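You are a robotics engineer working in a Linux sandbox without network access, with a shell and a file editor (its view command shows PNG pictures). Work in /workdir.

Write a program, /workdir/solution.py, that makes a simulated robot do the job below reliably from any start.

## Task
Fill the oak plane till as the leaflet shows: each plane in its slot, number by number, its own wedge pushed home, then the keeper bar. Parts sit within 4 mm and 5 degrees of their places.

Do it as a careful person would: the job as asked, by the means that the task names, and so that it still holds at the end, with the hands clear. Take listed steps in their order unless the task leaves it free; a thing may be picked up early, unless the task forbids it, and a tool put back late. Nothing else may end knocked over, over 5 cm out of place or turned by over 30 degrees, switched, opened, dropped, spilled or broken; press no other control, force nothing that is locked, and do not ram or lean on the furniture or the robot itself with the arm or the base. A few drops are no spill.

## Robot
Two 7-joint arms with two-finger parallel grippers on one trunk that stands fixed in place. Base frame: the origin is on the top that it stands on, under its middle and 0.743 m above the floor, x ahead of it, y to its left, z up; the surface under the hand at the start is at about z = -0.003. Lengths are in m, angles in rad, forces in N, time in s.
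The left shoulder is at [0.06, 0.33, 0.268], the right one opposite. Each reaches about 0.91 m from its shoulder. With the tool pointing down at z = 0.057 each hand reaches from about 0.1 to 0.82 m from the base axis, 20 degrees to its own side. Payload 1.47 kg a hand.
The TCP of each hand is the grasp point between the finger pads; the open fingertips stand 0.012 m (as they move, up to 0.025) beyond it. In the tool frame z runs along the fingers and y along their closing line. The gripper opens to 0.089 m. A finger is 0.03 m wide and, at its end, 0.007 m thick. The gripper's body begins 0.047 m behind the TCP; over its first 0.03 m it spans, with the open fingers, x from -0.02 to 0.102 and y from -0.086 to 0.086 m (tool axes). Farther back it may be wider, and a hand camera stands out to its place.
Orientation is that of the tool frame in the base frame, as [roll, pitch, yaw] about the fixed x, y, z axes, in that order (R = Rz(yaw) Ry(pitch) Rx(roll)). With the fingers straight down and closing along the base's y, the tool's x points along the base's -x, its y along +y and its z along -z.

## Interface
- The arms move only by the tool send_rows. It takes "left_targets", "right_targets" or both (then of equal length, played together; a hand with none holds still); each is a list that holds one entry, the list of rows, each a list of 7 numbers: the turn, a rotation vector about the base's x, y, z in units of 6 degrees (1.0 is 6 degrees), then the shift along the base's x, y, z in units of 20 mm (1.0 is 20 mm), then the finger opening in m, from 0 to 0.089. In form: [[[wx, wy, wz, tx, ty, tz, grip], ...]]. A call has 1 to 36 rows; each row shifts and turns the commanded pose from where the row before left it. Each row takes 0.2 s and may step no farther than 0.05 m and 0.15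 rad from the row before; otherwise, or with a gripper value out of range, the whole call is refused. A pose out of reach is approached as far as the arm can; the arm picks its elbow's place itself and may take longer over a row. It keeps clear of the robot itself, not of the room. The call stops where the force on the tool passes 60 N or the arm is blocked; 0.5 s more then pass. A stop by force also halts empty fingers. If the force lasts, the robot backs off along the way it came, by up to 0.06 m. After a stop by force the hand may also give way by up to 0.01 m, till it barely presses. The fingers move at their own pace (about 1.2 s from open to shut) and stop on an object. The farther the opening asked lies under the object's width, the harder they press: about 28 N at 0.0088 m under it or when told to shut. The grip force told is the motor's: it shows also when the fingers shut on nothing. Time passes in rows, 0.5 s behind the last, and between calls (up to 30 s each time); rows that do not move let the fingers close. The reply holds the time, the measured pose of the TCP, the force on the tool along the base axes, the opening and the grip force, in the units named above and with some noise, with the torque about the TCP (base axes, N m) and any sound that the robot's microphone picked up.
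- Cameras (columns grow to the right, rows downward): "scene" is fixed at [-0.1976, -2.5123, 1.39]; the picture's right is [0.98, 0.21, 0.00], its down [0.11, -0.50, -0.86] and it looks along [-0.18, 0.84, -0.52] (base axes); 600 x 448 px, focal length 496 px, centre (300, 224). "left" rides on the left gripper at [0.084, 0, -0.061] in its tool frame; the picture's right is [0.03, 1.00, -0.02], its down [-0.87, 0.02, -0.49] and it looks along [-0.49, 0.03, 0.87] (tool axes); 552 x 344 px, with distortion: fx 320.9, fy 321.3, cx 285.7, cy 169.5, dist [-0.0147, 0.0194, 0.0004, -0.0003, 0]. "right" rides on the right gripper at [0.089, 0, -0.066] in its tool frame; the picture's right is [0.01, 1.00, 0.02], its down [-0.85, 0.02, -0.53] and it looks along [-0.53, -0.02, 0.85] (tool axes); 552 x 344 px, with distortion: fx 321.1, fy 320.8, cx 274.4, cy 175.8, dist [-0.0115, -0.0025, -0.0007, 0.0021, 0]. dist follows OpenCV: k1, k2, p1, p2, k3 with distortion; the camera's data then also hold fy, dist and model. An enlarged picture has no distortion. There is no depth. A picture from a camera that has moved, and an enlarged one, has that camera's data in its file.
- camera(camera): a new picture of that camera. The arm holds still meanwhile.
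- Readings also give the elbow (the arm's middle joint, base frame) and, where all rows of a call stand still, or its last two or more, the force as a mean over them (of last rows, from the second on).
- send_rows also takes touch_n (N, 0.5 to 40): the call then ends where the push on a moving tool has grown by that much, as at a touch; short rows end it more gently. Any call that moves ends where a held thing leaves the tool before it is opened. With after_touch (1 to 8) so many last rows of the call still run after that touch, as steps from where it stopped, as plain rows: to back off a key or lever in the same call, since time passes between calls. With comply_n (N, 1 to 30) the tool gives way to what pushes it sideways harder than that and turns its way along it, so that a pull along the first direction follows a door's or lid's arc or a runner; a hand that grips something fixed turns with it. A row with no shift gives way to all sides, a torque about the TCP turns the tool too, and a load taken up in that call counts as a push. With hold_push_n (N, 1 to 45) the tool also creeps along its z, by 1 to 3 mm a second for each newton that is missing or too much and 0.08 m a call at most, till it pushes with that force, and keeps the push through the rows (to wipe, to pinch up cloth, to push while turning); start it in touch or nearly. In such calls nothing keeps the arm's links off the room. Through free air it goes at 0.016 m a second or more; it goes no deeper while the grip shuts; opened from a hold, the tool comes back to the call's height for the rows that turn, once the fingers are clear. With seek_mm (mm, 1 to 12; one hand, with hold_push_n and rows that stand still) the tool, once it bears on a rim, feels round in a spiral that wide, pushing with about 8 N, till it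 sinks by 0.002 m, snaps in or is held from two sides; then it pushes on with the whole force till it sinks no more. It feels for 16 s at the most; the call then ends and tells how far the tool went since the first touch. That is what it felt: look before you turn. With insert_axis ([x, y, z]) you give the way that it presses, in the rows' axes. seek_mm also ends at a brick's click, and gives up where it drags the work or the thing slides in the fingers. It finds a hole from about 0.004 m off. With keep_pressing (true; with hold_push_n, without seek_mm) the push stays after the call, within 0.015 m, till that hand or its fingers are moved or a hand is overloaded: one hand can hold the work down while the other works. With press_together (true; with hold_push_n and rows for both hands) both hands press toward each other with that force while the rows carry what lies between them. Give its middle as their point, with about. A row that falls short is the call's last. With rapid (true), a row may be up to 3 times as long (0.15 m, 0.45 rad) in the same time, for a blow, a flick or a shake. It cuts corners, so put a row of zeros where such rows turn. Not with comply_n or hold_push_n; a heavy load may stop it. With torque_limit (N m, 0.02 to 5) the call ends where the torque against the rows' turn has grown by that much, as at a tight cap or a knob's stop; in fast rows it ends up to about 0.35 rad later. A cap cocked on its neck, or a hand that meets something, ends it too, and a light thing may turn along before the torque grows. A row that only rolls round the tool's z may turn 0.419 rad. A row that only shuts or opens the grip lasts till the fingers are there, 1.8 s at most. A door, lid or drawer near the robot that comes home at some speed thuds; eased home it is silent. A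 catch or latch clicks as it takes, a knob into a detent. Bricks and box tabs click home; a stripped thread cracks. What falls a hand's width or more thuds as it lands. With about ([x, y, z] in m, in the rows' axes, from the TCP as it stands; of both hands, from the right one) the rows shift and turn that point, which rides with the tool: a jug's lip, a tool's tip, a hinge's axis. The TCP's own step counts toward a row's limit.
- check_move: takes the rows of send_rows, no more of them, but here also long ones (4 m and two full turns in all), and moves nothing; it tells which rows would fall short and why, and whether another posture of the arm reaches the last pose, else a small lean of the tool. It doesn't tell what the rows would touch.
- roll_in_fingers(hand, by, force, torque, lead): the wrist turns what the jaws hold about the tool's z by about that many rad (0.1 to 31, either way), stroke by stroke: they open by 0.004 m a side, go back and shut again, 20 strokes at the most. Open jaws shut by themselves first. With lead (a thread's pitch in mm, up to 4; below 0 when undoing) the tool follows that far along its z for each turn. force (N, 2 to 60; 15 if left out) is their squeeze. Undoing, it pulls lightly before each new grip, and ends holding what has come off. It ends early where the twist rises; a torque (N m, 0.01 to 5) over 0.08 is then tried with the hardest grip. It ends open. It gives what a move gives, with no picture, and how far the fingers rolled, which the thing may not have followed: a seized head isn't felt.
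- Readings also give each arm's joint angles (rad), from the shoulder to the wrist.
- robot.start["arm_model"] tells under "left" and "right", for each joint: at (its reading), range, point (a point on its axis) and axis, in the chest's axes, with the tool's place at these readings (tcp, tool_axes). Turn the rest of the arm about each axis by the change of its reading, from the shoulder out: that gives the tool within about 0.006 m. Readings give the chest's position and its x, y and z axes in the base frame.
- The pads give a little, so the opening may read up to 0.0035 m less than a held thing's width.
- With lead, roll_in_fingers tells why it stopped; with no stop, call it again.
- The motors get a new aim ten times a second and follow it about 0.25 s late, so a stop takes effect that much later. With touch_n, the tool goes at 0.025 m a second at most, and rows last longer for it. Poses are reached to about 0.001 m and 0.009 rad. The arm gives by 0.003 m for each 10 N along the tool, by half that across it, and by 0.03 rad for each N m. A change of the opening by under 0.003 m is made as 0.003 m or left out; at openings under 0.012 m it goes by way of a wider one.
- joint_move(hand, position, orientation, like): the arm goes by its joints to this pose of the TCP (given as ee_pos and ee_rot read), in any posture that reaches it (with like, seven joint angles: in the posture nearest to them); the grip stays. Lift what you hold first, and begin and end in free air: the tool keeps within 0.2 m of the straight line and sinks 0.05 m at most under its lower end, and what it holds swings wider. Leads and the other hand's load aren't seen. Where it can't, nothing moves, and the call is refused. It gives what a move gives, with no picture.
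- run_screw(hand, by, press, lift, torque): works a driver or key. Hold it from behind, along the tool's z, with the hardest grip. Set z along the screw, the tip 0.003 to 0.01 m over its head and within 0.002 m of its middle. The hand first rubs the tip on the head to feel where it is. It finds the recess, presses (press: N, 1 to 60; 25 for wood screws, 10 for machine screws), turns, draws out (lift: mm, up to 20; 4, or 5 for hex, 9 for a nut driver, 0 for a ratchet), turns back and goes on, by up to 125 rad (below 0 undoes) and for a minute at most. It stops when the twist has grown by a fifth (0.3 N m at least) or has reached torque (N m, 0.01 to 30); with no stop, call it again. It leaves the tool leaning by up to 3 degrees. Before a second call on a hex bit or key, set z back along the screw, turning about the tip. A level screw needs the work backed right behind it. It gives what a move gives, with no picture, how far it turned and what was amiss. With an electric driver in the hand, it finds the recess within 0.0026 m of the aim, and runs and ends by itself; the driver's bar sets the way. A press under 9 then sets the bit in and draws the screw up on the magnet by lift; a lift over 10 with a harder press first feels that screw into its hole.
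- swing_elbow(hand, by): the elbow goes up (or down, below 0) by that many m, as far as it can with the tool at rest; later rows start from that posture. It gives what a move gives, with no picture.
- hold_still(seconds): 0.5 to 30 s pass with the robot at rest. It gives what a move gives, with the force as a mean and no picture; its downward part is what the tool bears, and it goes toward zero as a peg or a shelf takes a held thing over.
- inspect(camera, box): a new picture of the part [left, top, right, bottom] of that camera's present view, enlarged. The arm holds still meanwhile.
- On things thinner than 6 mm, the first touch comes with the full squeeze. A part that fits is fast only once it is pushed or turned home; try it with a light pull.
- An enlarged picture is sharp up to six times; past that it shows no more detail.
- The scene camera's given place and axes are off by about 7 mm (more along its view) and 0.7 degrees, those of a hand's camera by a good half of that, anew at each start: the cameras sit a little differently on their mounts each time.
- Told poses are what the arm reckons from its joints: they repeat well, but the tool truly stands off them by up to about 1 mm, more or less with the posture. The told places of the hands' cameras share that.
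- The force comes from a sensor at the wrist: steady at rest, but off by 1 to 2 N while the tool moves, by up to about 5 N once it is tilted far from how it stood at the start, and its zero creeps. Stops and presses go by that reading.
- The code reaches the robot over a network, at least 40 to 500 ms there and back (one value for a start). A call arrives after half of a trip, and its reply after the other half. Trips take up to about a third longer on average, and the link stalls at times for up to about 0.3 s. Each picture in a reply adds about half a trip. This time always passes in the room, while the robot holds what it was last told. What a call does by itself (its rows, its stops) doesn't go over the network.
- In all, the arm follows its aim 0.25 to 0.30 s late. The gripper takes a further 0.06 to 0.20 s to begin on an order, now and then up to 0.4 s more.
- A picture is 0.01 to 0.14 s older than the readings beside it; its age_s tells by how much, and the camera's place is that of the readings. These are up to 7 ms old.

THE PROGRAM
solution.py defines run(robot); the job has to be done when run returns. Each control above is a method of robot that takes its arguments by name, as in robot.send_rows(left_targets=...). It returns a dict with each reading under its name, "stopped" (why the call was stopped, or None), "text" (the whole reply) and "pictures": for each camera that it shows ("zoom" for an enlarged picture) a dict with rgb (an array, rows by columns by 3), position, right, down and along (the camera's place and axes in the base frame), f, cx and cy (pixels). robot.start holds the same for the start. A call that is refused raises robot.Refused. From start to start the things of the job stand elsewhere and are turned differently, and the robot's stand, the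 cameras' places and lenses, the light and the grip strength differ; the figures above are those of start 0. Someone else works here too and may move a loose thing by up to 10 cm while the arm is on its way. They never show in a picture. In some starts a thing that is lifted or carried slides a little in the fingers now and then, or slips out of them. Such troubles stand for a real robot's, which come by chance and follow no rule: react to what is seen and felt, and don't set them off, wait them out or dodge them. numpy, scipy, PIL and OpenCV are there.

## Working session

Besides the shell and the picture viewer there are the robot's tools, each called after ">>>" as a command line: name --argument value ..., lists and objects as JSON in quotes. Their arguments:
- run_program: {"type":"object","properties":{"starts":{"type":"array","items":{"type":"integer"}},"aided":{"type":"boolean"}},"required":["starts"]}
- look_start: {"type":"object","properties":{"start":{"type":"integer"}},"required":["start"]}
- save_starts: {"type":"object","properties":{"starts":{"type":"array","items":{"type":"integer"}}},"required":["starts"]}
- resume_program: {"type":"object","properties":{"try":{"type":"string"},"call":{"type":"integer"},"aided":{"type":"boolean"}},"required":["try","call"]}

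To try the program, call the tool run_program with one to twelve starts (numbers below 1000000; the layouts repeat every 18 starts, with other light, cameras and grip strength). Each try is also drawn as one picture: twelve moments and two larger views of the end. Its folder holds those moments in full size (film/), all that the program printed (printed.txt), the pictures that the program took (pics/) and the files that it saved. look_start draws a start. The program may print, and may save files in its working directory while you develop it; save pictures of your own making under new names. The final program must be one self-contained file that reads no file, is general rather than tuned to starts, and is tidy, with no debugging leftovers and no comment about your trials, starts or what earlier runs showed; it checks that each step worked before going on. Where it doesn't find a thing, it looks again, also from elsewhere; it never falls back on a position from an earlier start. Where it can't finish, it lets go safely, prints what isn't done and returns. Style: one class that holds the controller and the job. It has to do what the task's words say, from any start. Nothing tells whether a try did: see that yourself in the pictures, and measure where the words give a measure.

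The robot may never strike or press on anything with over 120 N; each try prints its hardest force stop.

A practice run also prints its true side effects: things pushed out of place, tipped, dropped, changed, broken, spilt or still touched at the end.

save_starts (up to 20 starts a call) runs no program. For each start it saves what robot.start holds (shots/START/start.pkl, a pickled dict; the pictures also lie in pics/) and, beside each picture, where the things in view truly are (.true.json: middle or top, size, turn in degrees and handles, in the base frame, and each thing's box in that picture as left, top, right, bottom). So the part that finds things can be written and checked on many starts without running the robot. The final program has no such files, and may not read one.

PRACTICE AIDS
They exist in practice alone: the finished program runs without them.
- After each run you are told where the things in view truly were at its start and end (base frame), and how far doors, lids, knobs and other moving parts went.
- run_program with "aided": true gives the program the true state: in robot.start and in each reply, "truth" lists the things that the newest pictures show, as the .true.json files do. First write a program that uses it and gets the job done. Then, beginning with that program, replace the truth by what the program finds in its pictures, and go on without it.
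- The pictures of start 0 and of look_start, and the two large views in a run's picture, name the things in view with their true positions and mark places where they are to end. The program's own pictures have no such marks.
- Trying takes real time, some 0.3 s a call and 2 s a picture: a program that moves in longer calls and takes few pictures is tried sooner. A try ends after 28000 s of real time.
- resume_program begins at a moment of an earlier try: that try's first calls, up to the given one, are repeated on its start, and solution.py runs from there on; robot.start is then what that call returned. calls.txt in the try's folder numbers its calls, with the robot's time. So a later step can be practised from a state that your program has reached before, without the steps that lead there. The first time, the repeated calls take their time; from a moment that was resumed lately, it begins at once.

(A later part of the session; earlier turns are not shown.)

```bash
cd /workdir && cat src/a_geometry.py src/b_pictures.py
```

```text
"""Fills the oak plane till: the five planes, their wedges, then the keeper bar.

Things are found by fitting edge models of them to the pictures of the hand cameras. Poses are
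4 x 4 matrices in the base frame. The drawings are in mm at nominal size; their common scale,
the height of the top and the errors of the cameras are measured anew at each start.
"""
import itertools
from functools import partial
from types import SimpleNamespace as Record

import cv2
import numpy as np
from scipy.optimize import linear_sum_assignment
from scipy.spatial.transform import Rotation

MM = 0.001
DEG = np.pi / 180
HANDS = ("left", "right")
UP = np.array([0.0, 0.0, 1.0])
DOWN = np.diag([-1.0, 1.0, -1.0])
WIDE_OPEN = 0.089
MAST = (-0.06, 0.0)
WALL_MARGIN = 0.005
UPPER_ARM_SPHERES = 4
HAND_SPHERES = 7

# Planes: x runs from the heel, which bears the number, to the toe; z = 0 is the sole.
COLOURS = ("black", "orange", "cream", "red", "brown")
PLANE_WIDTHS = (20, 25, 30, 35, 40)
PLANE_HEIGHT = 68
MORTISE = (-24.0, -8.8)
BED_ANGLE = 55 * DEG

# Wedges: x runs from the middle of the head to the tip; z = 0 is the edge that lies on the bed.
WEDGE_WIDTHS = (8, 9.5, 11, 12.5, 14)
WEDGE_REACH = 108
HEAD_RADIUS = 11
HOME_DEPTH = 68

# Till: x runs from the numbered rail to the pins, y to the left; z = 0 is its foot.
SLOT_X = 3.2
SLOT_Y = (108.0, 64.0, 15.0, -39.0, -98.0)
SLOT_FLOOR = 20
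TILL_RIM = 42
POST_TOP = 88.7
PIN = (71.2, 128.8, 112)
KEEPER_HEIGHT = 14


# ---------------------------------------------------------------- geometry

def turn(vector):
    return cv2.Rodrigues(np.asarray(vector, float))[0]


def turn_of(matrix):
    return cv2.Rodrigues(matrix[:3, :3])[0].ravel()


def frame(position=(0, 0, 0), rotation=np.eye(3)):
    pose = np.eye(4)
    pose[:3, :3] = rotation
    pose[:3, 3] = position
    return pose


def level(position, yaw):
    return frame(position, turn(yaw * UP))


def moved(pose, shift):
    return frame(pose[:3, 3] + shift, pose[:3, :3])


def raised(pose, height):
    return moved(pose, max(height - pose[2, 3], 0) * UP)


def close(first, second, millimetres, degrees):
    difference = inverse(first) @ second
    return norm(difference[:3, 3]) < millimetres * MM and norm(turn_of(difference)) < degrees * DEG


def inverse(pose):
    return np.linalg.inv(pose)


def apply(pose, points):
    return np.asarray(points) @ pose[:3, :3].T + pose[:3, 3]


def heading(pose):
    return np.arctan2(pose[1, 0], pose[0, 0])


def wrap(angle):
    return (angle + np.pi) % (2 * np.pi) - np.pi


def norm(vectors):
    return np.linalg.norm(vectors, axis=-1)


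def nudge(change):
    """A pose from three shifts and a rotation vector."""
    return frame(change[:3], turn(change[3:6]))


def pointing(yaw, lean=0.0):
    """The tool's orientation: its camera trails along yaw, and its fingers lean ahead by lean."""
    return turn(yaw * UP) @ turn([0, -lean, 0]) @ DOWN


def lean_and_yaw(pose):
    """Splits the tool's orientation into a lean from straight down (rotation vector) and a yaw."""
    axis = np.cross(-UP, pose[:3, 2])
    lean = axis / max(norm(axis), 1e-9) * np.arctan2(norm(axis), -pose[2, 2])
    return lean, heading(turn(-lean) @ pose[:3, :3] @ DOWN)


def between(start, goal, step, angle, eased=False):
    """Poses along a straight line, both ends included."""
    shift, spin = (goal - start)[:3, 3], turn_of(goal[:3, :3] @ start[:3, :3].T)
    count = max(norm(shift) / step, norm(spin) / angle, 0.5)
    shares = np.linspace(0, 1, int(np.ceil(count)) + 1)
    if eased:
        shares = np.r_[0, np.cumsum(np.convolve(np.diff(shares), np.ones(3) / 3))]
    return np.array([frame(start[:3, 3] + t * shift, turn(t * spin) @ start[:3, :3]) for t in shares])


def carried(poses, spheres):
    """Where spheres that ride with the tool are at each of its poses."""
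    centres = spheres[:, :3] @ poses[:, :3, :3].transpose(0, 2, 1) + poses[:, None, :3, 3]
    return np.dstack([centres, np.tile(spheres[:, 3], (len(poses), 1))])


# ---------------------------------------------------------------- shapes

def rectangle(left, right, low, high):
    return [(left, low), (right, low), (right, high), (left, high)]


def arc(x, y, radius, first, last, count):
    angles = np.linspace(first, last, count) * DEG
    return [(x + radius * np.cos(a), y + radius * np.sin(a)) for a in angles]


def prism(outline, axis, low, high):
    """A convex, anticlockwise outline drawn out along an axis.

    Gives its edges (two ends and the normals of the two faces) and its bounding planes.
    """
    corners = np.insert(np.array(outline, float), axis, 0, axis=1)
    sides = np.roll(outline, -1, axis=0) - np.array(outline)
    normals = np.insert(sides[:, ::-1] * [1, -1] / norm(sides)[:, None], axis, 0, axis=1)
    along = np.eye(3)[axis]
    low, high = sorted((low, high))
    edges = []
    for i, (a, b) in enumerate(zip(corners, np.roll(corners, -1, axis=0))):
        edges.append([a + low * along, b + low * along, normals[i], -along])
        edges.append([a + high * along, b + high * along, normals[i], along])
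        edges.append([a + low * along, a + high * along, normals[i], normals[i - 1]])
    planes = np.vstack([np.c_[normals, (normals * corners).sum(1)], [*along, high], [*-along, -low]])
    return np.array(edges), planes


def box(x, y, z):
    return prism(rectangle(*sorted(x), *sorted(y)), 2, *z)


def marking(outline, axis, height):
    """The rim of a hole in the face that lies at that height along the axis."""
    corners = np.insert(np.array(outline, float), axis, height, axis=1)
    normal = np.eye(3)[axis] * np.sign(height)
    return np.array([[a, b, normal, normal / 2] for a, b in zip(corners, np.roll(corners, -1, axis=0))])


def make_shape(prisms, markings=(), scale=1.0, step=10):
    """Joins prisms into a shape in metres: long lines, short edges and convex solids."""
    lines = np.concatenate([edges for edges, _ in prisms] + list(markings))
    pieces = []
    for a, b, first, second in lines:
        cuts = np.linspace(a, b, int(np.ceil(norm(b - a) / step)) + 1)
        pieces += [[p, q, first, second] for p, q in zip(cuts, cuts[1:])]
    edges = np.array(pieces)
    for _, planes in prisms:
        for out, back in ((2, 3), (3, 2)):
            beside = edges[:, :2].mean(1) + 0.3 * edges[:, out] - 0.05 * edges[:, back]
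            edges = edges[(beside @ planes[:, :3].T > planes[:, 3]).any(1)]
    edges[:, :2] *= scale * MM
    lines[:, :2] *= scale * MM
    points = edges[:, :2].mean(1)
    low, high = lines[:, 0].min(0), lines[:, 0].max(0)
    return Record(edges=edges, lines=lines, points=points, middle=(low + high) / 2, size=high - low,
                  solids=[planes * [1, 1, 1, scale * MM] for _, planes in prisms])


def till_shape(scale):
    rim, floor, neck = TILL_RIM, SLOT_FLOOR, TILL_RIM - 4
    front, back, side = SLOT_X - 96.4, SLOT_X + 96.4, 138
    prisms = [box((-114.3, 114.3), (-side, side), (0, floor)),
              prism([(-114.3, floor), (front, floor), (front, neck), (front - 2.5, rim), (-114.3, rim)],
                    1, -side, side),
              prism([(back, floor), (114.3, floor), (114.3, rim), (back + 2.5, rim), (back, neck)],
                    1, -side, side)]
    slots = [(y - width / 2 - 0.8, y + width / 2 + 0.8) for y, width in zip(SLOT_Y, PLANE_WIDTHS)]
    for right, left in zip([s[1] for s in slots] + [-side], [side] + [s[0] for s in slots]):
        outline = [(right, floor), (left, floor)]
        outline += [(left, rim)] if left == side else [(left, neck), (left - 2.5, rim)]
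        outline += [(right, rim)] if right == -side else [(right + 2.5, rim), (right, neck)]
        prisms.append(prism(outline, 0, front, back))
    for sign in (1, -1):
        prisms.append(box((PIN[0] - 12, PIN[0] + 12), (sign * 121.8, sign * 136.3), (rim, POST_TOP)))
        prisms.append(prism(arc(PIN[0], sign * PIN[1], 4, 0, 336, 15), 2, POST_TOP, PIN[2] - 2.5))
    floors = [marking(rectangle(front, back, *slot), 2, floor) for slot in slots]
    return make_shape(prisms, floors, scale, step=20)


def plane_shape(index, scale):
    half, slit, top = PLANE_WIDTHS[index] / 2, WEDGE_WIDTHS[index] / 2 + 0.55, PLANE_HEIGHT
    outline = [(-95, 0), (95, 0)] + arc(87, top - 8, 8, 0, 90, 5) + arc(-81, top - 14, 14, 90, 180, 5)
    holes = [marking(rectangle(*MORTISE, -slit, slit), 2, top)]
    holes += [marking(arc(20, 23, 10, 0, 315, 8), 1, y) for y in (half, -half)]
    return make_shape([prism(outline, 1, -half, half)], holes, scale, step=14)


def wedge_shape(index, scale):
    half = WEDGE_WIDTHS[index] / 2
    outlines = ([(25.3, 0), (WEDGE_REACH, 0), (WEDGE_REACH, 1.9), (25.3, 16.4)], rectangle(0, 25.3, 0, 11.4),
                arc(0, HEAD_RADIUS, HEAD_RADIUS, -90, 247.5, 16))
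    return make_shape([prism(outline, 1, -half, half) for outline in outlines], scale=scale)


def keeper_shape(scale):
    outline = (arc(139, 8, 4, 0, 90, 5) + arc(-139, 8, 4, 90, 180, 5)
               + arc(-139, -8, 4, 180, 270, 5) + arc(139, -8, 4, 270, 360, 5))
    holes = [marking(arc(x, 0, 4.8, 0, 330, 12), 2, z)
             for x in (PIN[1], -PIN[1]) for z in (KEEPER_HEIGHT, -0.01)]
    return make_shape([prism(outline, 2, 0, KEEPER_HEIGHT)], holes, scale, step=16)


def leaflet_shape(_scale):
    """The leaflet on its stand, which has one size; x runs from its lower edge to the back."""
    return make_shape([prism([(0, 0), (193, 0), (135, 265)], 1, -210, 210)], step=30)


def fingertip(opening):
    """How far the fingertips stand beyond the TCP: the fingers swing on links."""
    return np.sqrt(0.055 ** 2 - (opening / 2 - 0.009) ** 2) - 0.030


def finger_shape(opening):
    """The front ends of the fingers in the tool frame: a pad on a plate, either side."""
    tip, gap = fingertip(opening) / MM, opening / MM / 2
    prisms = []
    for half, end, radius, inner, outer in ((15, tip - 1, 2.5, 0.1, 1.4), (16, tip, 3, 1.4, 7.1)):
        outline = ([(-half, tip - 20), (half, tip - 20)] + arc(half - radius, end - radius, radius, 0, 90, 5)
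                   + arc(radius - half, end - radius, radius, 90, 180, 5))
        prisms += [prism(outline, 1, sign * (gap + inner), sign * (gap + outer)) for sign in (1, -1)]
    shape = make_shape(prisms, step=4.1)
    shape.edges = shape.edges[shape.points[:, 2] > (tip - 19) * MM]
    return shape


def finger_solids(opening):
    """Two boxes that cover the fingers in a picture."""
    tip, gap = fingertip(opening), opening / 2
    return [box((-0.017, 0.018), (sign * (gap - 0.0005), sign * (gap + thick)), (-0.07, end))[1]
            for sign in (1, -1) for thick, end in ((0.009, tip + 0.001), (0.016, tip - 0.010), (0.04, tip - 0.04))]


def hand_spheres(opening, camera):
    """Spheres (x, y, z, radius) in the tool frame that stand for the fingers, gripper and camera."""
    tip, gap = fingertip(opening), opening / 2
    half = [(x, y, tip - depth, 0) for depth in np.arange(0, 0.051, 0.005)
            for x in np.linspace(-1, 1, 5) * (0.016 if depth else 0.014) for y in (gap, gap + 0.007 + 0.5 * depth)]
    half += [(0, gap + 0.024, tip - 0.061, 0.02), (0, gap / 2 + 0.035, -0.075, 0.024), (0, 0.02, -0.1, 0.04)]
    middle = [(0, 0, -0.135, 0.042), (0, 0, -0.17, 0.044), (0, 0, -0.205, 0.047), (0, 0, -0.24, 0.052),
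              (-0.045, 0, -0.1, 0.026), (*apply(camera, [0, 0, -0.008]), 0.02), (0.07, 0, -0.1, 0.018)]
    return np.vstack([half, np.array(half) * [1, -1, 1, 1], middle])


def arm_spheres(poses, places):
    """Coarse spheres along an arm from the shoulder to the fingers, for each of its postures."""
    links = ((1, 2, UPPER_ARM_SPHERES), (3, 5, 7), (5, 6, 2))
    centres = np.hstack([np.linspace(places[:, a], places[:, b], count, axis=1) for a, b, count in links])
    hand = np.array([(0, 0, -0.24, 0.05), (0, 0, -0.17, 0.045), (0, 0, -0.11, 0.05), (0.085, 0, -0.075, 0.025),
                     (0, 0.04, -0.055, 0.03), (0, -0.04, -0.055, 0.03), (0, 0, -0.01, 0.03)])
    return np.hstack([np.dstack([centres, np.full(centres.shape[:2], 0.055)]), carried(poses, hand)])


def clearance(points, solids):
    """How far each point lies outside the solids, or a little less; below zero inside."""
    return np.min([(points @ s[:, :3].T - s[:, 3]).max(-1) for s in solids], axis=0)


def hidden(points, eye, solids):
    """Which points have one of the solids between them and the eye."""
    blocked = np.zeros(len(points), bool)
    for planes in solids:
        near = points @ planes[:, :3].T - planes[:, 3] + 0.2 * MM
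        far = eye @ planes[:, :3].T - planes[:, 3] + 0.2 * MM
        crossing = near / (near - far - 1e-12)
        enters = np.where(near > far, crossing, 0).max(1).clip(0, None)
        blocked |= enters < np.where(near <= far, crossing, 1).min(1).clip(None, 1)
    return blocked


# ---------------------------------------------------------------- pictures

def told_pose(picture):
    axes = np.array([picture["right"], picture["down"], picture["along"]]).T
    return frame(picture["position"], Rotation.from_matrix(axes).as_matrix())


def make_view(picture, **details):
    """A picture freed of distortion and grain, with its camera's data."""
    focal = np.array([picture["f"], picture.get("fy", picture["f"])], np.float32)
    centre = np.array([picture["cx"], picture["cy"]], np.float32) - 0.5
    image = np.asarray(picture["rgb"], np.float32)
    if "dist" in picture:
        lens = np.array([[focal[0], 0, centre[0]], [0, focal[1], centre[1]], [0, 0, 1]], float)
        maps = cv2.initUndistortRectifyMap(lens, np.array(picture["dist"]), None, lens, image.shape[1::-1], cv2.CV_32FC1)
        image = cv2.remap(image, *maps, cv2.INTER_CUBIC, borderMode=cv2.BORDER_REPLICATE).clip(0, 255)
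    return Record(image=cv2.GaussianBlur(image, (0, 0), 0.7), focal=focal, centre=centre,
                  told=told_pose(picture), **details)


def project(view, points):
    """Pixels of points that are given in the camera's frame."""
    return points[..., :2] / np.maximum(points[..., 2:], 1e-3) * view.focal + view.centre


def in_picture(view, pixels):
    return ((pixels > 3) & (pixels < np.array(view.image.shape[1::-1]) - 4)).all(-1)


def sample(image, pixels):
    grid = pixels.reshape(-1, pixels.shape[-2], 2).astype(np.float32)
    values = cv2.remap(image, grid, None, cv2.INTER_LINEAR, borderMode=cv2.BORDER_REPLICATE)
    return values.reshape(pixels.shape[:-1] + image.shape[2:])


def greenness(colours):
    return np.log(colours + 10) @ [-0.5, 1, -0.5]


def unobstructed(view, points, screens):
    """Which points of the camera's frame are seen; screens are solids with their poses there."""
    seen = in_picture(view, project(view, points))
    for solids, pose in screens:
        back = inverse(pose)
        seen[seen] = ~hidden(apply(back, points[seen]), back[:3, 3], solids)
    return seen


def facing(edges, eye):
    """Which edges show from the eye: creases on the near side, rounded faces at their outline."""
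    sides = np.einsum("ij,ikj->ik", eye - edges[:, :2].mean(1), edges[:, 2:]) > 0
    rounded = (edges[:, 2] * edges[:, 3]).sum(1) > 0.9
    return np.where(rounded, sides[:, 0] ^ sides[:, 1], sides.any(1))


def visible_edges(view, shape, pose, screens):
    """The ends of the short edges that are seen of a shape at that pose in the camera's frame."""
    eye = inverse(pose)[:3, 3]
    ends = shape.edges[facing(shape.edges, eye), :2]
    pixels = project(view, apply(pose, ends))
    ends = ends[in_picture(view, pixels).all(1) & (norm(pixels[:, 1] - pixels[:, 0]) > 0.7)]
    ends = ends[~hidden(ends.mean(1), eye, shape.solids)]
    return ends[unobstructed(view, apply(pose, ends.reshape(-1, 3)), screens).reshape(-1, 2).all(1)]


def firmness(contrast):
    """From a relative change of colour per pixel to a belief in an edge, 0 to 1."""
    return contrast ** 2 / (contrast ** 2 + 0.035 ** 2)


def scan(view, pixels, reach):
    """Looks for edges of the picture across each short edge, up to reach pixels either way."""
    run = pixels[:, 1] - pixels[:, 0]
    normals = run[:, ::-1] * [-1, 1] / norm(run)[:, None]
    steps = np.arange(-np.ceil(reach) - 2, np.ceil(reach) + 3)
    along = np.linspace(0.1, 0.9, 7)[:, None, None]
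    grid = pixels[:, :1, None] + run[:, None, None] * along + normals[:, None, None] * steps[:, None]
    profile = sample(view.image, grid).mean(1)
    slope = norm(profile[:, 2:] - profile[:, :-2]) / 2
    before, here, after = slope[:, :-2], slope[:, 1:-1], slope[:, 2:]
    peak = (here > before) & (here >= after)
    offsets = steps[2:-2] + peak * 0.5 * (before - after) / np.minimum(before - 2 * here + after, -1e-6)
    return Record(normals=normals, offsets=offsets, lengths=norm(run), middles=pixels.mean(1),
                  belief=peak * firmness(here / (profile[:, 2:-2].mean(2) + 25)))


def best_shift(scans, slopes, random):
    """A random search for the change of parameters that lays most edges on edges of the pictures."""
    count = slopes[0].shape[1]
    tries = np.zeros((1, count))
    for width in (1.2, 0.4, 0.15):
        tries = np.repeat(tries, 600 // len(tries), axis=0)
        tries[1:] += width * random.standard_normal((len(tries) - 1, count))
        score, total = np.zeros(len(tries)), 0.0
        for found, slope in zip(scans, slopes):
            size = found.belief.shape[1]
            blur = max(0.8, 0.25 * width * np.median(norm(slope)))
            table = cv2.GaussianBlur(found.belief, (0, 1), blur) * blur * 2.5
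            columns = np.rint(tries @ slope.T + size // 2).astype(int).clip(0, size - 1)
            weights = np.minimum(found.lengths, 12)
            score += np.minimum(table, 1)[np.arange(len(slope)), columns] @ weights
            total += weights.sum()
        tries = tries[np.argsort(0.002 * (tries ** 2).sum(1) - score / total)[:12]]
    return tries[0]


def align(place, spread, reaches, searches=0):
    """Finds the parameters that lay shapes on their pictures.

    place(parameters) lists (view, shape, pose in the camera's frame, screens); spread is how far
    each parameter is expected to be off. Random searches come first, then one robust
    least-squares step for each reach, the distance in mm within which an edge is looked for.
    """
    spread = np.asarray(spread, float)
    basis = np.diag(spread)[spread > 0]
    state = np.zeros(len(basis))
    random = np.random.default_rng(0)
    for reach in [None] * searches + list(reaches):
        nudged = [place(state @ basis + 1e-3 * row) for row in basis]
        scans, slopes, rows = [], [], []
        for k, (view, shape, pose, screens) in enumerate(place(state @ basis)):
            ends = visible_edges(view, shape, pose, screens)
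            if len(ends) < 3:
                continue
            points = apply(pose, ends)
            pixels = project(view, points)
            motion = np.stack([project(view, apply(n[k][2], ends)).mean(1) - pixels.mean(1) for n in nudged], 1) * 1e3
            if reach is None:
                span = min(3 * np.sqrt((motion ** 2).sum((1, 2))).mean() + 2, 150)
            else:
                span = max(1.6, reach * MM * view.focal[0] / points[..., 2].mean())
            found = scan(view, pixels, span)
            scans.append(found)
            slopes.append((motion * found.normals[:, None]).sum(2))
            nearest = np.arange(len(ends)), (found.belief * np.exp(-(found.offsets / span) ** 2)).argmax(1)
            weights = found.belief[nearest] * np.minimum(found.lengths, 12) / 12
            rows.append(np.c_[found.offsets[nearest], weights, np.full(len(ends), span / 2)])
        if not scans:
            break
        if reach is None:
            state += best_shift(scans, slopes, random)
            continue
        slope, (offsets, weights, tolerance) = np.vstack(slopes), np.vstack(rows).T
        step = np.zeros_like(state)
        for _ in range(5):
            weighted = slope.T * weights / (1 + ((slope @ step - offsets) / tolerance) ** 2) ** 2
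            step = np.linalg.solve(weighted @ slope + np.eye(len(state)), weighted @ offsets - state)
        state += step
    return state @ basis


def support(placed, tolerance=1.0):
    """The share of the visible edges that the pictures show within tolerance mm, and their amount."""
    found_weight, total = 0.0, 0.0
    for view, shape, pose, screens in placed:
        points = apply(pose, visible_edges(view, shape, pose, screens))
        if len(points):
            span = max(1.0, tolerance * MM * view.focal[0] / points[..., 2].mean())
            found = scan(view, project(view, points), 2 * span)
            weights = np.minimum(found.lengths, 6) / 6
            found_weight += (found.belief * np.exp(-0.5 * (found.offsets / span) ** 2)).max(1) @ weights
            total += weights.sum()
    return found_weight / (total + 3), total


def prepare_search(view):
    """Adds the picture's straight lines and its belief in an edge in eight directions."""
    if hasattr(view, "segments"):
        return
    tone = np.log(view.image + 20)
    red, green, blue = cv2.split(tone)
    segments = [np.zeros((0, 2, 2))]
    for channel in (130 * (tone.mean(2) - 3.3), 128 + 300 * (red - green), 128 + 250 * (green - blue)):
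        lines = cv2.createLineSegmentDetector(quant=1.0).detect(channel.clip(0, 255).astype(np.uint8))[0]
        if lines is not None:
            segments.append(lines.reshape(-1, 2, 2))
    view.segments = np.concatenate(segments)
    smooth = cv2.GaussianBlur(view.image, (0, 0), 0.8)
    shade = 8 * (smooth.mean(2, keepdims=True) + 25)
    across, down = (cv2.Sobel(smooth, cv2.CV_32F, *order) / shade for order in ((1, 0), (0, 1)))
    slopes = [norm(np.cos(a) * across + np.sin(a) * down) for a in np.arange(8, dtype=np.float32) * np.pi / 8]
    view.edge_maps = np.array([cv2.dilate(firmness((slopes[k - 4] - slopes[k]).clip(0, None) / 1.5), np.ones((2, 2)))
                               for k in range(8)])


def poses_on_lines(view, camera, shape, rest, step):
    """Places (x, y, yaw) at which a long edge of a resting shape lies on a line of the picture."""
    rays = np.dstack([(view.segments - view.centre) / view.focal, np.ones((len(view.segments), 2))])
    rays = rays @ camera[:3, :3].T
    rays = rays[(rays[..., 2] < -0.3).all(1)]
    eye, places = camera[:3, 3], [np.zeros((0, 3))]
    lengths = norm(shape.lines[:, 1] - shape.lines[:, 0])
    for line in shape.lines[lengths > 0.8 * lengths.max()]:
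        ends, normals = apply(rest, line[:2]), line[2:] @ rest[:3, :3].T
        length = norm((ends[1] - ends[0])[:2])
        for pair in (rays, rays[:, ::-1]):
            hits = eye[:2] + pair[..., :2] * ((ends[:, 2] - eye[2]) / pair[..., 2])[..., None]
            hits = hits @ [1, 1j]
            seen = abs(hits[:, 1] - hits[:, 0])
            way = (hits[:, 1] - hits[:, 0]) / seen
            spin = way * length / ((ends[1] - ends[0]) @ [1, 1j, 0])
            toward = (eye @ [1, 1j, 0] - hits.mean(1)) / spin
            toward = np.c_[toward.real, toward.imag, np.full(len(toward), eye[2] - ends[0, 2])]
            keep = (seen > 0.3 * length) & (seen < 1.7 * length) & (toward @ normals.T > 0).any(1)
            slides = np.arange(-0.4 * length, 0.4 * length, step)
            origin = (hits.mean(1) - spin * (ends.mean(0) @ [1, 1j, 0]))[:, None] + way[:, None] * slides
            keep = keep[:, None] & (abs(slides) < abs(length - seen)[:, None] / 2 + 2 * step)
            places.append(np.c_[origin[keep].real, origin[keep].imag, np.angle(spin)[keep.nonzero()[0]]])
    return np.vstack(places)


def edge_votes(view, camera, shape, rest, places, free):
    """For each place (x, y, yaw) the edge belief summed over the shape's edges, and their number."""
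    edges = shape.edges[(shape.edges[:, 2] * shape.edges[:, 3]).sum(1) < 0.9]
    edges = edges[np.random.default_rng(0).permutation(len(edges))[:110]]
    ends = apply(rest, edges[:, :2]).astype(np.float32)
    normals = (edges[:, 2:] @ rest[:3, :3].T).astype(np.float32)
    spins = Rotation.from_euler("z", places[:, 2:]).as_matrix()
    eyes = np.einsum("nji,nj->ni", spins, camera[:3, 3] - places * [1, 1, 0]).astype(np.float32)
    to_camera = (camera[:3, :3].T @ spins).astype(np.float32)
    points = (ends.reshape(-1, 3) - eyes[:, None]) @ to_camera.transpose(0, 2, 1)
    pixels = project(view, points).reshape(len(places), -1, 2, 2)
    run, middle = pixels[:, :, 1] - pixels[:, :, 0], (pixels[:, :, 0] + pixels[:, :, 1]) / 2 + 0.5
    direction = np.rint(np.arctan2(run[..., 1], run[..., 0]) * 8 / np.pi).astype(int) % 8
    column = middle[..., 0].clip(0, free.shape[1] - 1).astype(int)
    row = middle[..., 1].clip(0, free.shape[0] - 1).astype(int)
    front = [eyes @ normals[:, k].T > (ends[:, 0] * normals[:, k]).sum(1) for k in (0, 1)]
    weights = (front[0] | front[1]) * free[row, column] * np.minimum(np.hypot(run[..., 0], run[..., 1]), 6) / 6
    return (view.edge_maps[direction, row, column] * weights).sum(1), weights.sum(1)
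```

```bash
cd /workdir && cat src/c_arms.py
```

```text
# ---------------------------------------------------------------- the robot and its job

class TillFiller:
    """Controls both arms and does the job. A step that fails raises RuntimeError and is tried anew."""

    def __init__(self, robot):
        self.robot = robot
        self.readings = robot.start
        self.chest = np.array(robot.start["chest position"])
        self.arms = {hand: Record(**{key: np.array(value) for key, value in robot.start["arm_model"][hand].items()})
                     for hand in HANDS}
        self.mounts = {hand: inverse(self.tool(hand)) @ told_pose(robot.start["pictures"][hand]) for hand in HANDS}
        self.camera_errors = {hand: np.eye(4) for hand in HANDS}
        self.openings = {hand: WIDE_OPEN for hand in HANDS}
        self.aims = {hand: self.tool(hand) for hand in HANDS}
        self.held = {hand: None for hand in HANDS}
        self.scale, self.top, self.walls = 1.0, -0.003, []
        self.till = self.new_thing("till", "till", till_shape)
        self.leaflet = self.new_thing("leaflet", "leaflet", leaflet_shape)
        self.planes = [self.new_thing(f"{colour} plane", "plane", plane_shape, i) for i, colour in enumerate(COLOURS)]
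        self.wedges = [self.new_thing(f"{colour} wedge", "wedge", wedge_shape, i) for i, colour in enumerate(COLOURS)]
        self.keeper = self.new_thing("keeper bar", "keeper", keeper_shape)
        self.parts = self.planes + self.wedges + [self.keeper]
        self.things = self.parts + [self.till, self.leaflet]
        self.set_scale(1.0)

    @staticmethod
    def new_thing(name, kind, drawing, index=None):
        draw = drawing if index is None else partial(drawing, index)
        return Record(name=name, kind=kind, index=index, draw=draw, pose=None, in_hand=None, done=False)

    def set_scale(self, scale):
        self.scale, self.unit = scale, scale * MM
        for thing in self.things:
            thing.shape = thing.draw(scale)

    # ------------------------------------------------------------ readings and kinematics

    def tool(self, hand):
        rotation = Rotation.from_euler("xyz", self.readings[f"{hand}_ee_rot"])
        return frame(self.readings[f"{hand}_ee_pos"], rotation.as_matrix())

    def joints(self, hand):
        return np.array(self.readings[f"{hand}_joint angles"])

    def force(self, hand):
        return np.array(self.readings[f"{hand}_contact_force"])

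    def gap(self, hand):
        return self.readings[f"{hand}_gripper_width"]

    def chain(self, hand, joints):
        """The tool's pose, and a point on each joint's axis and its direction."""
        arm, pose, points, axes = self.arms[hand], frame(self.chest), [], []
        for point, axis, angle in zip(arm.point, arm.axis, joints - arm.at):
            points.append(apply(pose, point))
            axes.append(pose[:3, :3] @ axis)
            rotation = turn(axis * angle)
            pose = pose @ frame(point - rotation @ point, rotation)
        return pose @ frame(arm.tcp, arm.tool_axes.T), np.array(points), np.array(axes)

    def track(self, hand, joints, poses, moving=np.ones(7)):
        """The joint angles with which the arm would follow the poses, or None."""
        angles = []
        for goal in poses:
            for _ in range(8):
                pose, points, axes = self.chain(hand, joints)
                error = np.r_[goal[:3, 3] - pose[:3, 3], 0.3 * turn_of(goal[:3, :3] @ pose[:3, :3].T)]
                if norm(error) < 0.3 * MM:
                    break
                jacobian = np.vstack([np.cross(axes, pose[:3, 3] - points).T, 0.3 * axes.T]) * moving
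                joints = joints + jacobian.T @ np.linalg.solve(jacobian @ jacobian.T + 1e-4 * np.eye(6), error)
            else:
                return None
            angles.append(joints)
        return np.array(angles)

    def posture(self, hand, goal):
        """The joint angles that reach a pose with the elbow up, or None."""
        arm = self.arms[hand]
        wrist = apply(goal, [0, 0, -0.25]) - arm.point[0]
        joints = np.array([np.sign(arm.axis[0, 2]) * np.arctan2(wrist[1], wrist[0]), 0, 0, 2, 0, np.pi - 2, 0])
        spin = lean_and_yaw(goal)[1] - lean_and_yaw(self.chain(hand, joints)[0])[1]
        joints[6] = -np.sign(arm.axis[6] @ arm.tool_axes[2]) * spin
        way = between(self.chain(hand, joints)[0], goal, 0.15, 0.5)
        angles = self.track(hand, joints, way, moving=np.arange(7) != 2)
        return None if angles is None else wrap(angles[-1])

    # ------------------------------------------------------------ planning

    def body(self, hand, opening, load=None, in_hand=None):
        """Spheres in the tool frame for a hand and what it carries."""
        spheres = hand_spheres(opening, self.mounts[hand])
        if load is None:
            return spheres
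        return np.vstack([spheres, np.c_[apply(in_hand, load.shape.points), np.zeros(len(load.shape.points))]])

    def present_body(self, hand):
        load = self.held[hand]
        return self.body(hand, max(self.gap(hand), self.openings[hand]), load, load and load.in_hand)

    def room(self, spheres, ignored=()):
        """How far each sphere in the base frame is from the walls and things, up to 0.1 m."""
        centres, radii = spheres[..., :3], spheres[..., 3]
        free = np.full(radii.shape, 0.1)
        for wall in self.walls:
            free = np.minimum(free, centres @ wall[:3] - wall[3] - radii - WALL_MARGIN)
        for thing in self.things:
            if thing.pose is None or thing.in_hand is not None or any(thing is other for other in ignored):
                continue
            local = apply(inverse(thing.pose), centres)
            distance = norm((abs(local - thing.shape.middle) - thing.shape.size / 2).clip(0, None))
            near = distance - radii < 0.03
            distance[near] = clearance(local[near], thing.shape.solids)
            free = np.minimum(free, distance - radii)
        return free

    def own_room(self, hand, poses, places):
        """How far the hand and forearm stay from the robot's columns, mast and other arm."""
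        other = HANDS[1 - HANDS.index(hand)]
        own = arm_spheres(poses, places)
        fixed = [(*self.arms[side].point[0, :2], z, 0.06) for side in HANDS for z in np.arange(0, 0.3, 0.04)]
        fixed += [(*MAST, z, 0.06) for z in np.arange(0, 0.8, 0.05)]
        other_pose, other_places, _ = self.chain(other, self.joints(other))
        spheres = np.vstack([fixed, arm_spheres(other_pose[None], other_places[None])[0]])
        moving = own[:, UPPER_ARM_SPHERES:, None]
        return (norm(moving[..., :3] - spheres[:, :3]) - moving[..., 3] - spheres[:, 3]).min((1, 2))

    def leg(self, hand, angles, body, ignored, straight):
        """A stretch of a move through these joint angles with the room it has; None if the arm can't."""
        if angles is None:
            return None
        poses, places, _ = map(np.array, zip(*(self.chain(hand, joints) for joints in angles)))
        limits = self.arms[hand].range
        slack = np.minimum(angles - limits[:, 0], limits[:, 1] - angles).min(1)
        apart = self.own_room(hand, poses, places)
        if slack[-1] < 0.04 or slack.min() < 0 or apart[-1] < 0 or apart.min() < min(0, apart[0] - MM):
            return None
        room = np.minimum(self.room(carried(poses, body), ignored).min(1),
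                          self.room(arm_spheres(poses, places)[:, :-HAND_SPHERES], ignored).min(1))
        return Record(goal=poses[-1], joints=angles[-1], room=room, straight=straight)

    def line(self, hand, joints, goal, body, ignored=()):
        """A leg on which the tool goes straight to the goal."""
        angles = self.track(hand, joints, between(self.chain(hand, joints)[0], goal, 0.015, 0.15))
        return self.leg(hand, angles, body, ignored, straight=True)

    def swing(self, hand, joints, last, body, ignored):
        """A leg on which the joints turn evenly to the last angles."""
        count = int(abs((last - joints) * [4, 4, 3, 4, 2, 2, 1]).max() / 0.15) + 2
        return self.leg(hand, np.linspace(joints, last, count), body, ignored, straight=False)

    def route(self, hand, joints, goal, body, ignored=()):
        """Legs that lead up, across and down to the goal without touching anything, or None."""
        start, last = self.chain(hand, joints)[0], self.posture(hand, goal)
        there = last is not None and self.leg(hand, last[None], body, ignored, straight=True)
        if not there or there.room[0] < 2 * MM:
            return None
        needed = min(0.012, there.room[0] - MM, self.room(carried(start[None], body), ignored).min() - MM)
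        lowest = min((body[:, :3] @ pose[2, :3] - body[:, 3]).min() for pose in (start, goal))
        height = max(start[2, 3], self.top + 0.1 - lowest if norm((goal - start)[:2, 3]) > 0.05 else 0)
        hub = self.posture(hand, frame([0.33, 0.6 * self.arms[hand].point[0, 1], 0.3], pointing(np.pi)))
        for extra, wrists in ((0, ()), (0.045, ()), (0.1, ()), (0.17, ()), (0.1, (joints[6], last[6]))):
            rise = self.line(hand, joints, raised(start, min(height + extra, 0.3)), body, ignored)
            over = self.posture(hand, raised(goal, min(height + extra, 0.3)))
            if rise is None or over is None:
                continue
            stops = [rise.joints, *(np.r_[hub[:6], wrist] for wrist in wrists), over]
            legs = [rise] + [self.swing(hand, a, b, body, ignored) for a, b in zip(stops, stops[1:])]
            legs.append(self.line(hand, over, goal, body, ignored))
            if None in legs:
                continue
            wide = 0.02 if extra < 0.1 else min(0.02, rise.room[-1] - MM, legs[-1].room[0] - MM)
            if all(leg.room.min() >= (needed if leg.straight else wide) for leg in legs):
                return legs
        return None

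    # ------------------------------------------------------------ moving

    def rows(self, hand, poses):
        poses = [self.aims[hand], *poses]
        return [np.r_[turn_of(b[:3, :3] @ a[:3, :3].T) / (6 * DEG), (b - a)[:3, 3] / 0.02, self.openings[hand]].tolist()
                for a, b in zip(poses, poses[1:])]

    def note(self, hand, reply, aim):
        """Keeps the readings, and the commanded pose, which the arm meets only to about a millimetre."""
        self.readings = reply
        miss = inverse(aim) @ self.tool(hand)
        shift, spin = (error * max(0.2, 1 - play / (norm(error) + 1e-9))
                       for error, play in ((miss[:3, 3], 1.2 * MM), (turn_of(miss), 0.01)))
        self.aims[hand] = self.tool(hand) if reply["stopped"] else aim @ frame(shift, turn(spin))
        return reply["stopped"]

    def send(self, hand, poses, **options):
        """Moves the tool through the poses, a row each. Tells why it was stopped, if it was."""
        for part in np.array_split(poses, -(-len(poses) // 36)):
            reply = self.robot.send_rows(**{f"{hand}_targets": [self.rows(hand, part)]}, **options)
            if self.note(hand, reply, part[-1]):
                break
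        return self.readings["stopped"]

    def glide(self, hand, goal, step=0.012, **options):
        """A straight move."""
        return self.send(hand, between(self.aims[hand], goal, step, 0.1, eased=step > 0.02)[1:], **options)

    def move(self, hand, goal, step=0.012):
        """A straight move through free air."""
        if self.glide(hand, goal, step) or not close(self.tool(hand), goal, 6, 3):
            raise RuntimeError(f"the {hand} arm didn't get there: {self.readings['stopped'] or 'it fell short'}")

    def follow(self, hand, legs):
        for leg in legs:
            if close(self.aims[hand], leg.goal, 2, 1) and (leg.straight or abs(leg.joints - self.joints(hand)).max() < 0.2):
                continue
            if leg.straight:
                self.move(hand, leg.goal, 0.04 if leg.room.min() > 0.015 else 0.015)
                continue
            try:
                reply = self.robot.joint_move(
                    hand=hand, position=leg.goal[:3, 3].tolist(), like=leg.joints.tolist(),
                    orientation=Rotation.from_matrix(leg.goal[:3, :3]).as_euler("xyz").tolist())
            except self.robot.Refused as refusal:
                raise RuntimeError(f"the {hand} arm can't swing there: {refusal}") from None
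            if self.note(hand, reply, leg.goal):
                raise RuntimeError(f"the {hand} arm didn't get there: {reply['stopped']}")

    def travel(self, hand, goals):
        """Goes to the first of these poses that can be reached freely."""
        for goal in goals:
            legs = self.route(hand, self.joints(hand), goal, self.present_body(hand))
            if legs:
                return self.follow(hand, legs)
        raise RuntimeError(f"the {hand} arm has no free way")

    def set_fingers(self, hand, opening):
        self.openings[hand] = float(np.clip(opening, 0, WIDE_OPEN))
        self.send(hand, [self.aims[hand]])
```

```bash
cd /workdir && cat src/d_seeing.py src/e_finding.py src/f_job.py
```

```text
    # ------------------------------------------------------------ measuring

    def eye(self, hand):
        return self.tool(hand) @ self.mounts[hand] @ self.camera_errors[hand]

    def camera_of(self, view):
        return view.told @ self.camera_errors[view.hand]

    def shoot(self, hand, around=None, margin=0.012):
        """A picture from a hand's camera, enlarged to the points around, if any are given."""
        if around is None:
            picture = self.robot.camera(camera=hand)["pictures"][hand]
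        else:
            lens = self.robot.start["pictures"][hand]
            size = np.array(lens["rgb"].shape[1::-1])
            points = apply(inverse(self.eye(hand)), around)
            low, high = (((points[:, :2] + side) / points[:, 2:].clip(0.01) * lens["f"] + (lens["cx"], lens["cy"]))
                         for side in (-margin, margin))
            low = low.min(0).clip(0, size - 60)
            frame_box = np.r_[low, high.max(0).clip(low + 60, size)].astype(int).tolist()
            picture = self.robot.inspect(camera=hand, box=frame_box)["pictures"]["zoom"]
        return make_view(picture, hand=hand, tool=told_pose(picture) @ inverse(self.mounts[hand]),
                         opening=self.gap(hand))

    def pose_of(self, thing):
        """A thing's pose, be it at rest or in a hand."""
        for hand in HANDS:
            if self.held[hand] is thing:
                return self.tool(hand) @ thing.in_hand
        return thing.pose

    def screens(self, view, target=None):
        """The solids that may hide the target in a view, with their poses in the camera's frame."""
        to_camera = inverse(self.camera_of(view))
        screens = [(finger_solids(view.opening), to_camera @ view.tool)]
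        for thing in self.things:
            if thing is not target and thing.pose is not None:
                pose = to_camera @ self.pose_of(thing)
                if in_picture(view, project(view, apply(pose, thing.shape.points))).any():
                    screens.append((thing.shape.solids, pose))
        return screens

    def fit(self, thing, guess, views, spread, pivot=None, searches=1, reaches=(4, 2.5, 1.5, 1)):
        """Fits a thing's pose to views. The spread (mm, degrees) is in the axes of the pivot."""
        pivot = frame(apply(guess, thing.shape.middle)) if pivot is None else pivot
        setups = [(view, inverse(self.camera_of(view)) @ pivot, self.screens(view, thing)) for view in views]
        local = inverse(pivot) @ guess

        def place(change):
            return [(view, thing.shape, seen @ nudge(change) @ local, screens) for view, seen, screens in setups]

        change = align(place, np.array(spread) * np.repeat([MM, DEG], 3), reaches, searches)
        share, amount = support(place(change))
        return Record(pose=pivot @ nudge(change) @ local, share=share, amount=amount)

    def calibrate_on_fingers(self, hand):
        """Finds where a camera truly sits from pictures of the fingertips, and returns these."""
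        half = self.gap(hand) / 2
        views = [self.shoot(hand, apply(self.tool(hand), [[0.008, y, 0.002]]), 0.028) for y in (half, -half)]
        fingers = finger_shape(self.gap(hand))

        def place(shift):
            return [(view, fingers, inverse(self.mounts[hand] @ frame(shift)), []) for view in views]

        self.camera_errors[hand] = frame(align(place, [0.003, 0.003, 0.007], (2, 1, 0.6, 0.4), searches=2))
        return views

    def calibrate_on_till(self, finger_views, till_views):
        """Finds the cameras' errors, the common scale and the height of the top, all at once."""
        fingers = finger_shape(finger_views[0].opening)
        screens = [self.screens(view, self.till) for view in till_views]

        def unpack(change):
            errors, tills = {}, {}
            for hand, own in zip(HANDS, change[2:].reshape(2, 10)):
                errors[hand] = self.camera_errors[hand] @ nudge(own)
                tills[hand] = self.till.pose @ level(own[6:9] + change[0] * UP, own[9])
            return errors, tills, 1 + change[1]

        def place(change):
            errors, tills, growth = unpack(change)
            placed = [(view, fingers, inverse(self.mounts[view.hand] @ errors[view.hand]), []) for view in finger_views]
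            for view, hiding in zip(till_views, screens):
                pose = inverse(view.told @ errors[view.hand]) @ tills[view.hand] @ np.diag([growth] * 3 + [1])
                placed.append((view, self.till.shape, pose, hiding))
            return placed

        spread = [0.005, 0.03] + 2 * ([0.001] * 3 + [0.005] * 3 + [0.003, 0.003, 0.0001, 0.01])
        change = align(place, spread, (6, 4, 3, 2, 1.5, 1))
        self.camera_errors, tills, growth = unpack(change)
        self.top += change[0]
        self.till.pose = tills["left"]
        self.set_scale(self.scale * growth)
        return support(place(change)[len(finger_views):])[0]

    # ------------------------------------------------------------ finding

    def seen_at(self, view, points, screens):
        """The colours that a view shows at points of the base frame, and which of them it sees."""
        local = apply(inverse(self.camera_of(view)), points)
        seen = unobstructed(view, local.reshape(-1, 3), screens).reshape(points.shape[:-1])
        return sample(view.image, project(view, local)), seen

    def find_wall(self, views, bearings):
        """The upright plane over the line where the green mat ends, in one of these directions."""
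        along, out = np.meshgrid(np.arange(-0.7, 0.7, 0.02), np.arange(0.4, 1.0, 0.002), indexing="ij")
        best = (-1, None)
        for bearing in bearings:
            pose = level([0, 0, self.top], bearing)
            points, score = apply(pose, np.dstack([out, along, 0 * out])), 0
            for view in views:
                fingers = [(finger_solids(view.opening), inverse(self.mounts[view.hand]))]
                colours, seen = self.seen_at(view, points, fingers)
                seen = cv2.erode(seen.astype(np.uint8), np.ones((1, 15))) > 0
                green = np.where(seen, cv2.blur(greenness(colours), (11, 1)), np.nan)
                beyond = np.fmax.accumulate(green[:, ::-1], axis=1)[:, ::-1]
                score += np.nansum((green[:, :-12] - beyond[:, 12:]).clip(-0.1, 0.1), axis=0)
            if score.max() > best[0]:
                best = (score.max(), -np.r_[pose[:3, 0], out[0, score.argmax() + 6]])
        return best

    # ------------------------------------------------------------ looking from somewhere

    def vantage(self, hand, point, distance, yaw, tilt=0.0):
        """The tool pose from which the camera sees a point, tilted from straight down along yaw."""
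        mount = self.mounts[hand]
        rotation = pointing(yaw, tilt + 5 * DEG - np.arctan2(-mount[0, 2], mount[2, 2]))
        return frame(point - distance * pointing(yaw, tilt)[:, 2] - rotation @ mount[:3, 3], rotation)

    def park(self, hand):
        side = 1 if hand == "left" else -1
        self.travel(hand, [frame([x, self.till.pose[1, 3] + side * y, 0.36], pointing(-90 * DEG))
                           for y in (0.5, 0.45, 0.4, 0.35) for x in (0.28, 0.34)])

    # ------------------------------------------------------------ where parts belong and how to hold them

    def width(self, part):
        return part.shape.size[1]

    def places(self, part):
        """The poses in which a part is where the leaflet shows it."""
        if part.kind == "plane":
            return [self.till.pose @ frame(self.unit * np.array([SLOT_X, SLOT_Y[part.index], SLOT_FLOOR]))]
        if part.kind == "keeper":
            seat = self.unit * np.array([PIN[0], 0, POST_TOP])
            return [self.till.pose @ level(seat, yaw * DEG) for yaw in (90, -90)]
        mouth = frame(self.unit * np.array([MORTISE[0], 0, PLANE_HEIGHT]), turn([0, BED_ANGLE, 0]))
        return [self.planes[part.index].pose @ mouth @ frame([self.unit * (HOME_DEPTH - WEDGE_REACH), 0, 0])]

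    def way_in(self, part, place):
        """The shift that takes a part from just outside its place into it."""
        if part.kind == "wedge":
            return place[:3, 0] * (HOME_DEPTH + 10) * self.unit
        return -UP * 33 * self.unit

    def grips(self, part):
        """Ways to hold an upright part: the tool's pose in its frame and the opening, best first."""
        if part.kind == "plane":
            alongs = {along: abs(along) / 20 for along in range(-60, 61, 12)}
            leans = {lean: abs(lean) / 10 for lean in (0, 15, -15, 30, -30)}
            heights = {PLANE_HEIGHT - 24: 0, PLANE_HEIGHT - 18: 0.7, PLANE_HEIGHT - 13: 2.5}
            yaws = {0: 0, 180: 0.5}
        elif part.kind == "wedge":
            alongs, heights, yaws = {4: 0}, {9: 0}, {180: 0, 0: 10}
            leans = {lean: abs(lean - 50) / 10 for lean in (0, 10, 20, 30, 40, 50)}
        else:
            alongs = {along: abs(along) / 20 for along in range(-80, 81, 20)}
            leans, heights, yaws = {0: 0, 15: 2, -15: 2}, {2.5: 0}, {0: 0}
        sides = {6: 0, 4: 0.6, 2.5: 1.5}
        tip, choices = fingertip(self.width(part)), []
        for along, lean, height, yaw, side in itertools.product(alongs, leans, heights, yaws, sides):
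            sine, cosine = np.sin(lean * DEG), np.cos(lean * DEG)
            position = [along * self.unit - (tip - 12 * MM) * sine, 0,
                        height * self.unit + (tip - 3 * MM) * cosine + (13 * abs(sine) + 3) * MM]
            grip = frame(position, turn([0, -lean * DEG, 0]) @ pointing(yaw * DEG))
            cost = alongs[along] + leans[lean] + heights[height] + yaws[yaw] + sides[side]
            for end in (0, np.pi) if part.kind == "keeper" else (0,):
                choices.append(Record(cost=cost, pose=level([0, 0, 0], end) @ grip, what=(along, lean, height, yaw, side),
                                      opening=self.width(part) + 2 * side * MM))
        return sorted(choices, key=lambda choice: choice.cost)

    def reach(self, hand, joints, goal, way, body, ignored):
        """Legs to the goal less the way, and a last one to the goal itself; or None."""
        ready = moved(goal, -way)
        if self.room(carried(between(ready, goal, 0.01, 1), body), ignored).min() < 1 * MM:
            return None
        last = self.posture(hand, goal)
        if last is None or not self.line(hand, last, goal, body, ignored):
            return None
        legs = self.route(hand, joints, ready, body, ignored)
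        last = legs and self.line(hand, legs[-1].joints, goal, body, ignored)
        return last and legs + [last]

    def plan_pick(self, hand, part):
        for grip in self.grips(part):
            grasp = part.pose @ grip.pose
            way = -UP * (self.height_of(part) - grasp[2, 3] + 0.05)
            body = self.body(hand, self.width(part) + 6 * MM)
            if self.room(carried(np.array(self.places(part)) @ grip.pose, body), [part]).min(1).max() < MM:
                continue
            fetch = self.reach(hand, self.joints(hand), grasp, way, self.body(hand, grip.opening), [part])
            for place in self.places(part) if fetch else ():
                body = self.body(hand, self.width(part) + 6 * MM)
                if self.reach(hand, fetch[-2].joints, place @ grip.pose, self.way_in(part, place), body, [part]):
                    print(grip.what)
                    return grip, fetch[:-1], place
        raise RuntimeError(f"no way to hold the {part.name}")

    def height_of(self, part):
        return apply(part.pose, part.shape.points)[:, 2].max()

    def measure(self, hand, thing, spread=(3, 3, 0.5, 0, 0, 2)):
        view = self.shoot(hand, apply(thing.pose, thing.shape.points))
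        found = self.fit(thing, thing.pose, [view], spread)
        if found.share > 0.25:
            thing.pose = found.pose
        return found.share > 0.25

    def measure_in_hand(self, hand):
        part = self.held[hand]
        view = self.shoot(hand)
        found = self.fit(part, view.tool @ part.in_hand, [view], (2, 0.4, 2, 0.3, 3, 0.3), view.tool,
                         reaches=(2, 1.2, 0.7, 0.4))
        part.in_hand = inverse(view.tool) @ found.pose

    def pick(self, hand, part):
        grip, legs, place = self.plan_pick(hand, part)
        self.set_fingers(hand, grip.opening)
        self.follow(hand, legs)
        if not self.measure(hand, part):
            raise RuntimeError(f"the {part.name} isn't where it was")
        grasp = part.pose @ grip.pose
        above = frame([*grasp[:2, 3], self.tool(hand)[2, 3] - 0.015], grasp[:3, :3])
        self.move(hand, above)
        if self.glide(hand, grasp, touch_n=6) and not close(self.tool(hand), grasp, 4, 2):
            self.glide(hand, above)
            raise RuntimeError(f"the fingers met something over the {part.name}")
        self.set_fingers(hand, 0)
        self.held[hand], part.in_hand = part, inverse(self.tool(hand)) @ part.pose
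        self.glide(hand, moved(above, 0.015 * UP))
        return place

    def insert(self, hand, part, place):
        way = self.way_in(part, place)
        self.travel(hand, [moved(place, lift * UP - way) @ inverse(part.in_hand) for lift in (0.01, 0.02, 0.03)])
        self.measure_in_hand(hand)
        self.measure(hand, self.planes[part.index] if part.kind == "wedge" else self.till, (1, 1, 0.2, 0, 0, 0.3))
        place = min(self.places(part), key=lambda pose: abs(pose - place).sum())
        self.move(hand, moved(place, 0.003 * UP - way) @ inverse(part.in_hand))
        if part.kind == "wedge":
            self.move(hand, moved(place, 0.005 * UP - 0.88 * way) @ inverse(part.in_hand))
            start = self.aims[hand]
            self.send(hand, [moved(start, place[:3, :3] @ [0.7 * MM * k, 1.3 * MM * (-1) ** k, 0]) for k in range(14)], touch_n=5)
            self.measure_in_hand(hand)
        self.glide(hand, moved(place, 0.002 * UP - 0.5 * way) @ inverse(part.in_hand), touch_n=6)
        self.glide(hand, moved(place, 0.1 * way) @ inverse(part.in_hand), touch_n=8)
        if part.kind == "wedge":
            for push in (8, 20, 35, 45):
                self.send(hand, [self.aims[hand]] * 8, hold_push_n=push, insert_axis=place[:3, 0].tolist())
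            self.measure_in_hand(hand)
        part.pose = self.pose_of(part)
        self.set_fingers(hand, self.width(part) + 8 * MM)
        self.held[hand] = part.in_hand = None
        self.glide(hand, moved(self.tool(hand), 0.07 * UP))
        self.set_fingers(hand, WIDE_OPEN)
        self.measure(hand, part)
```

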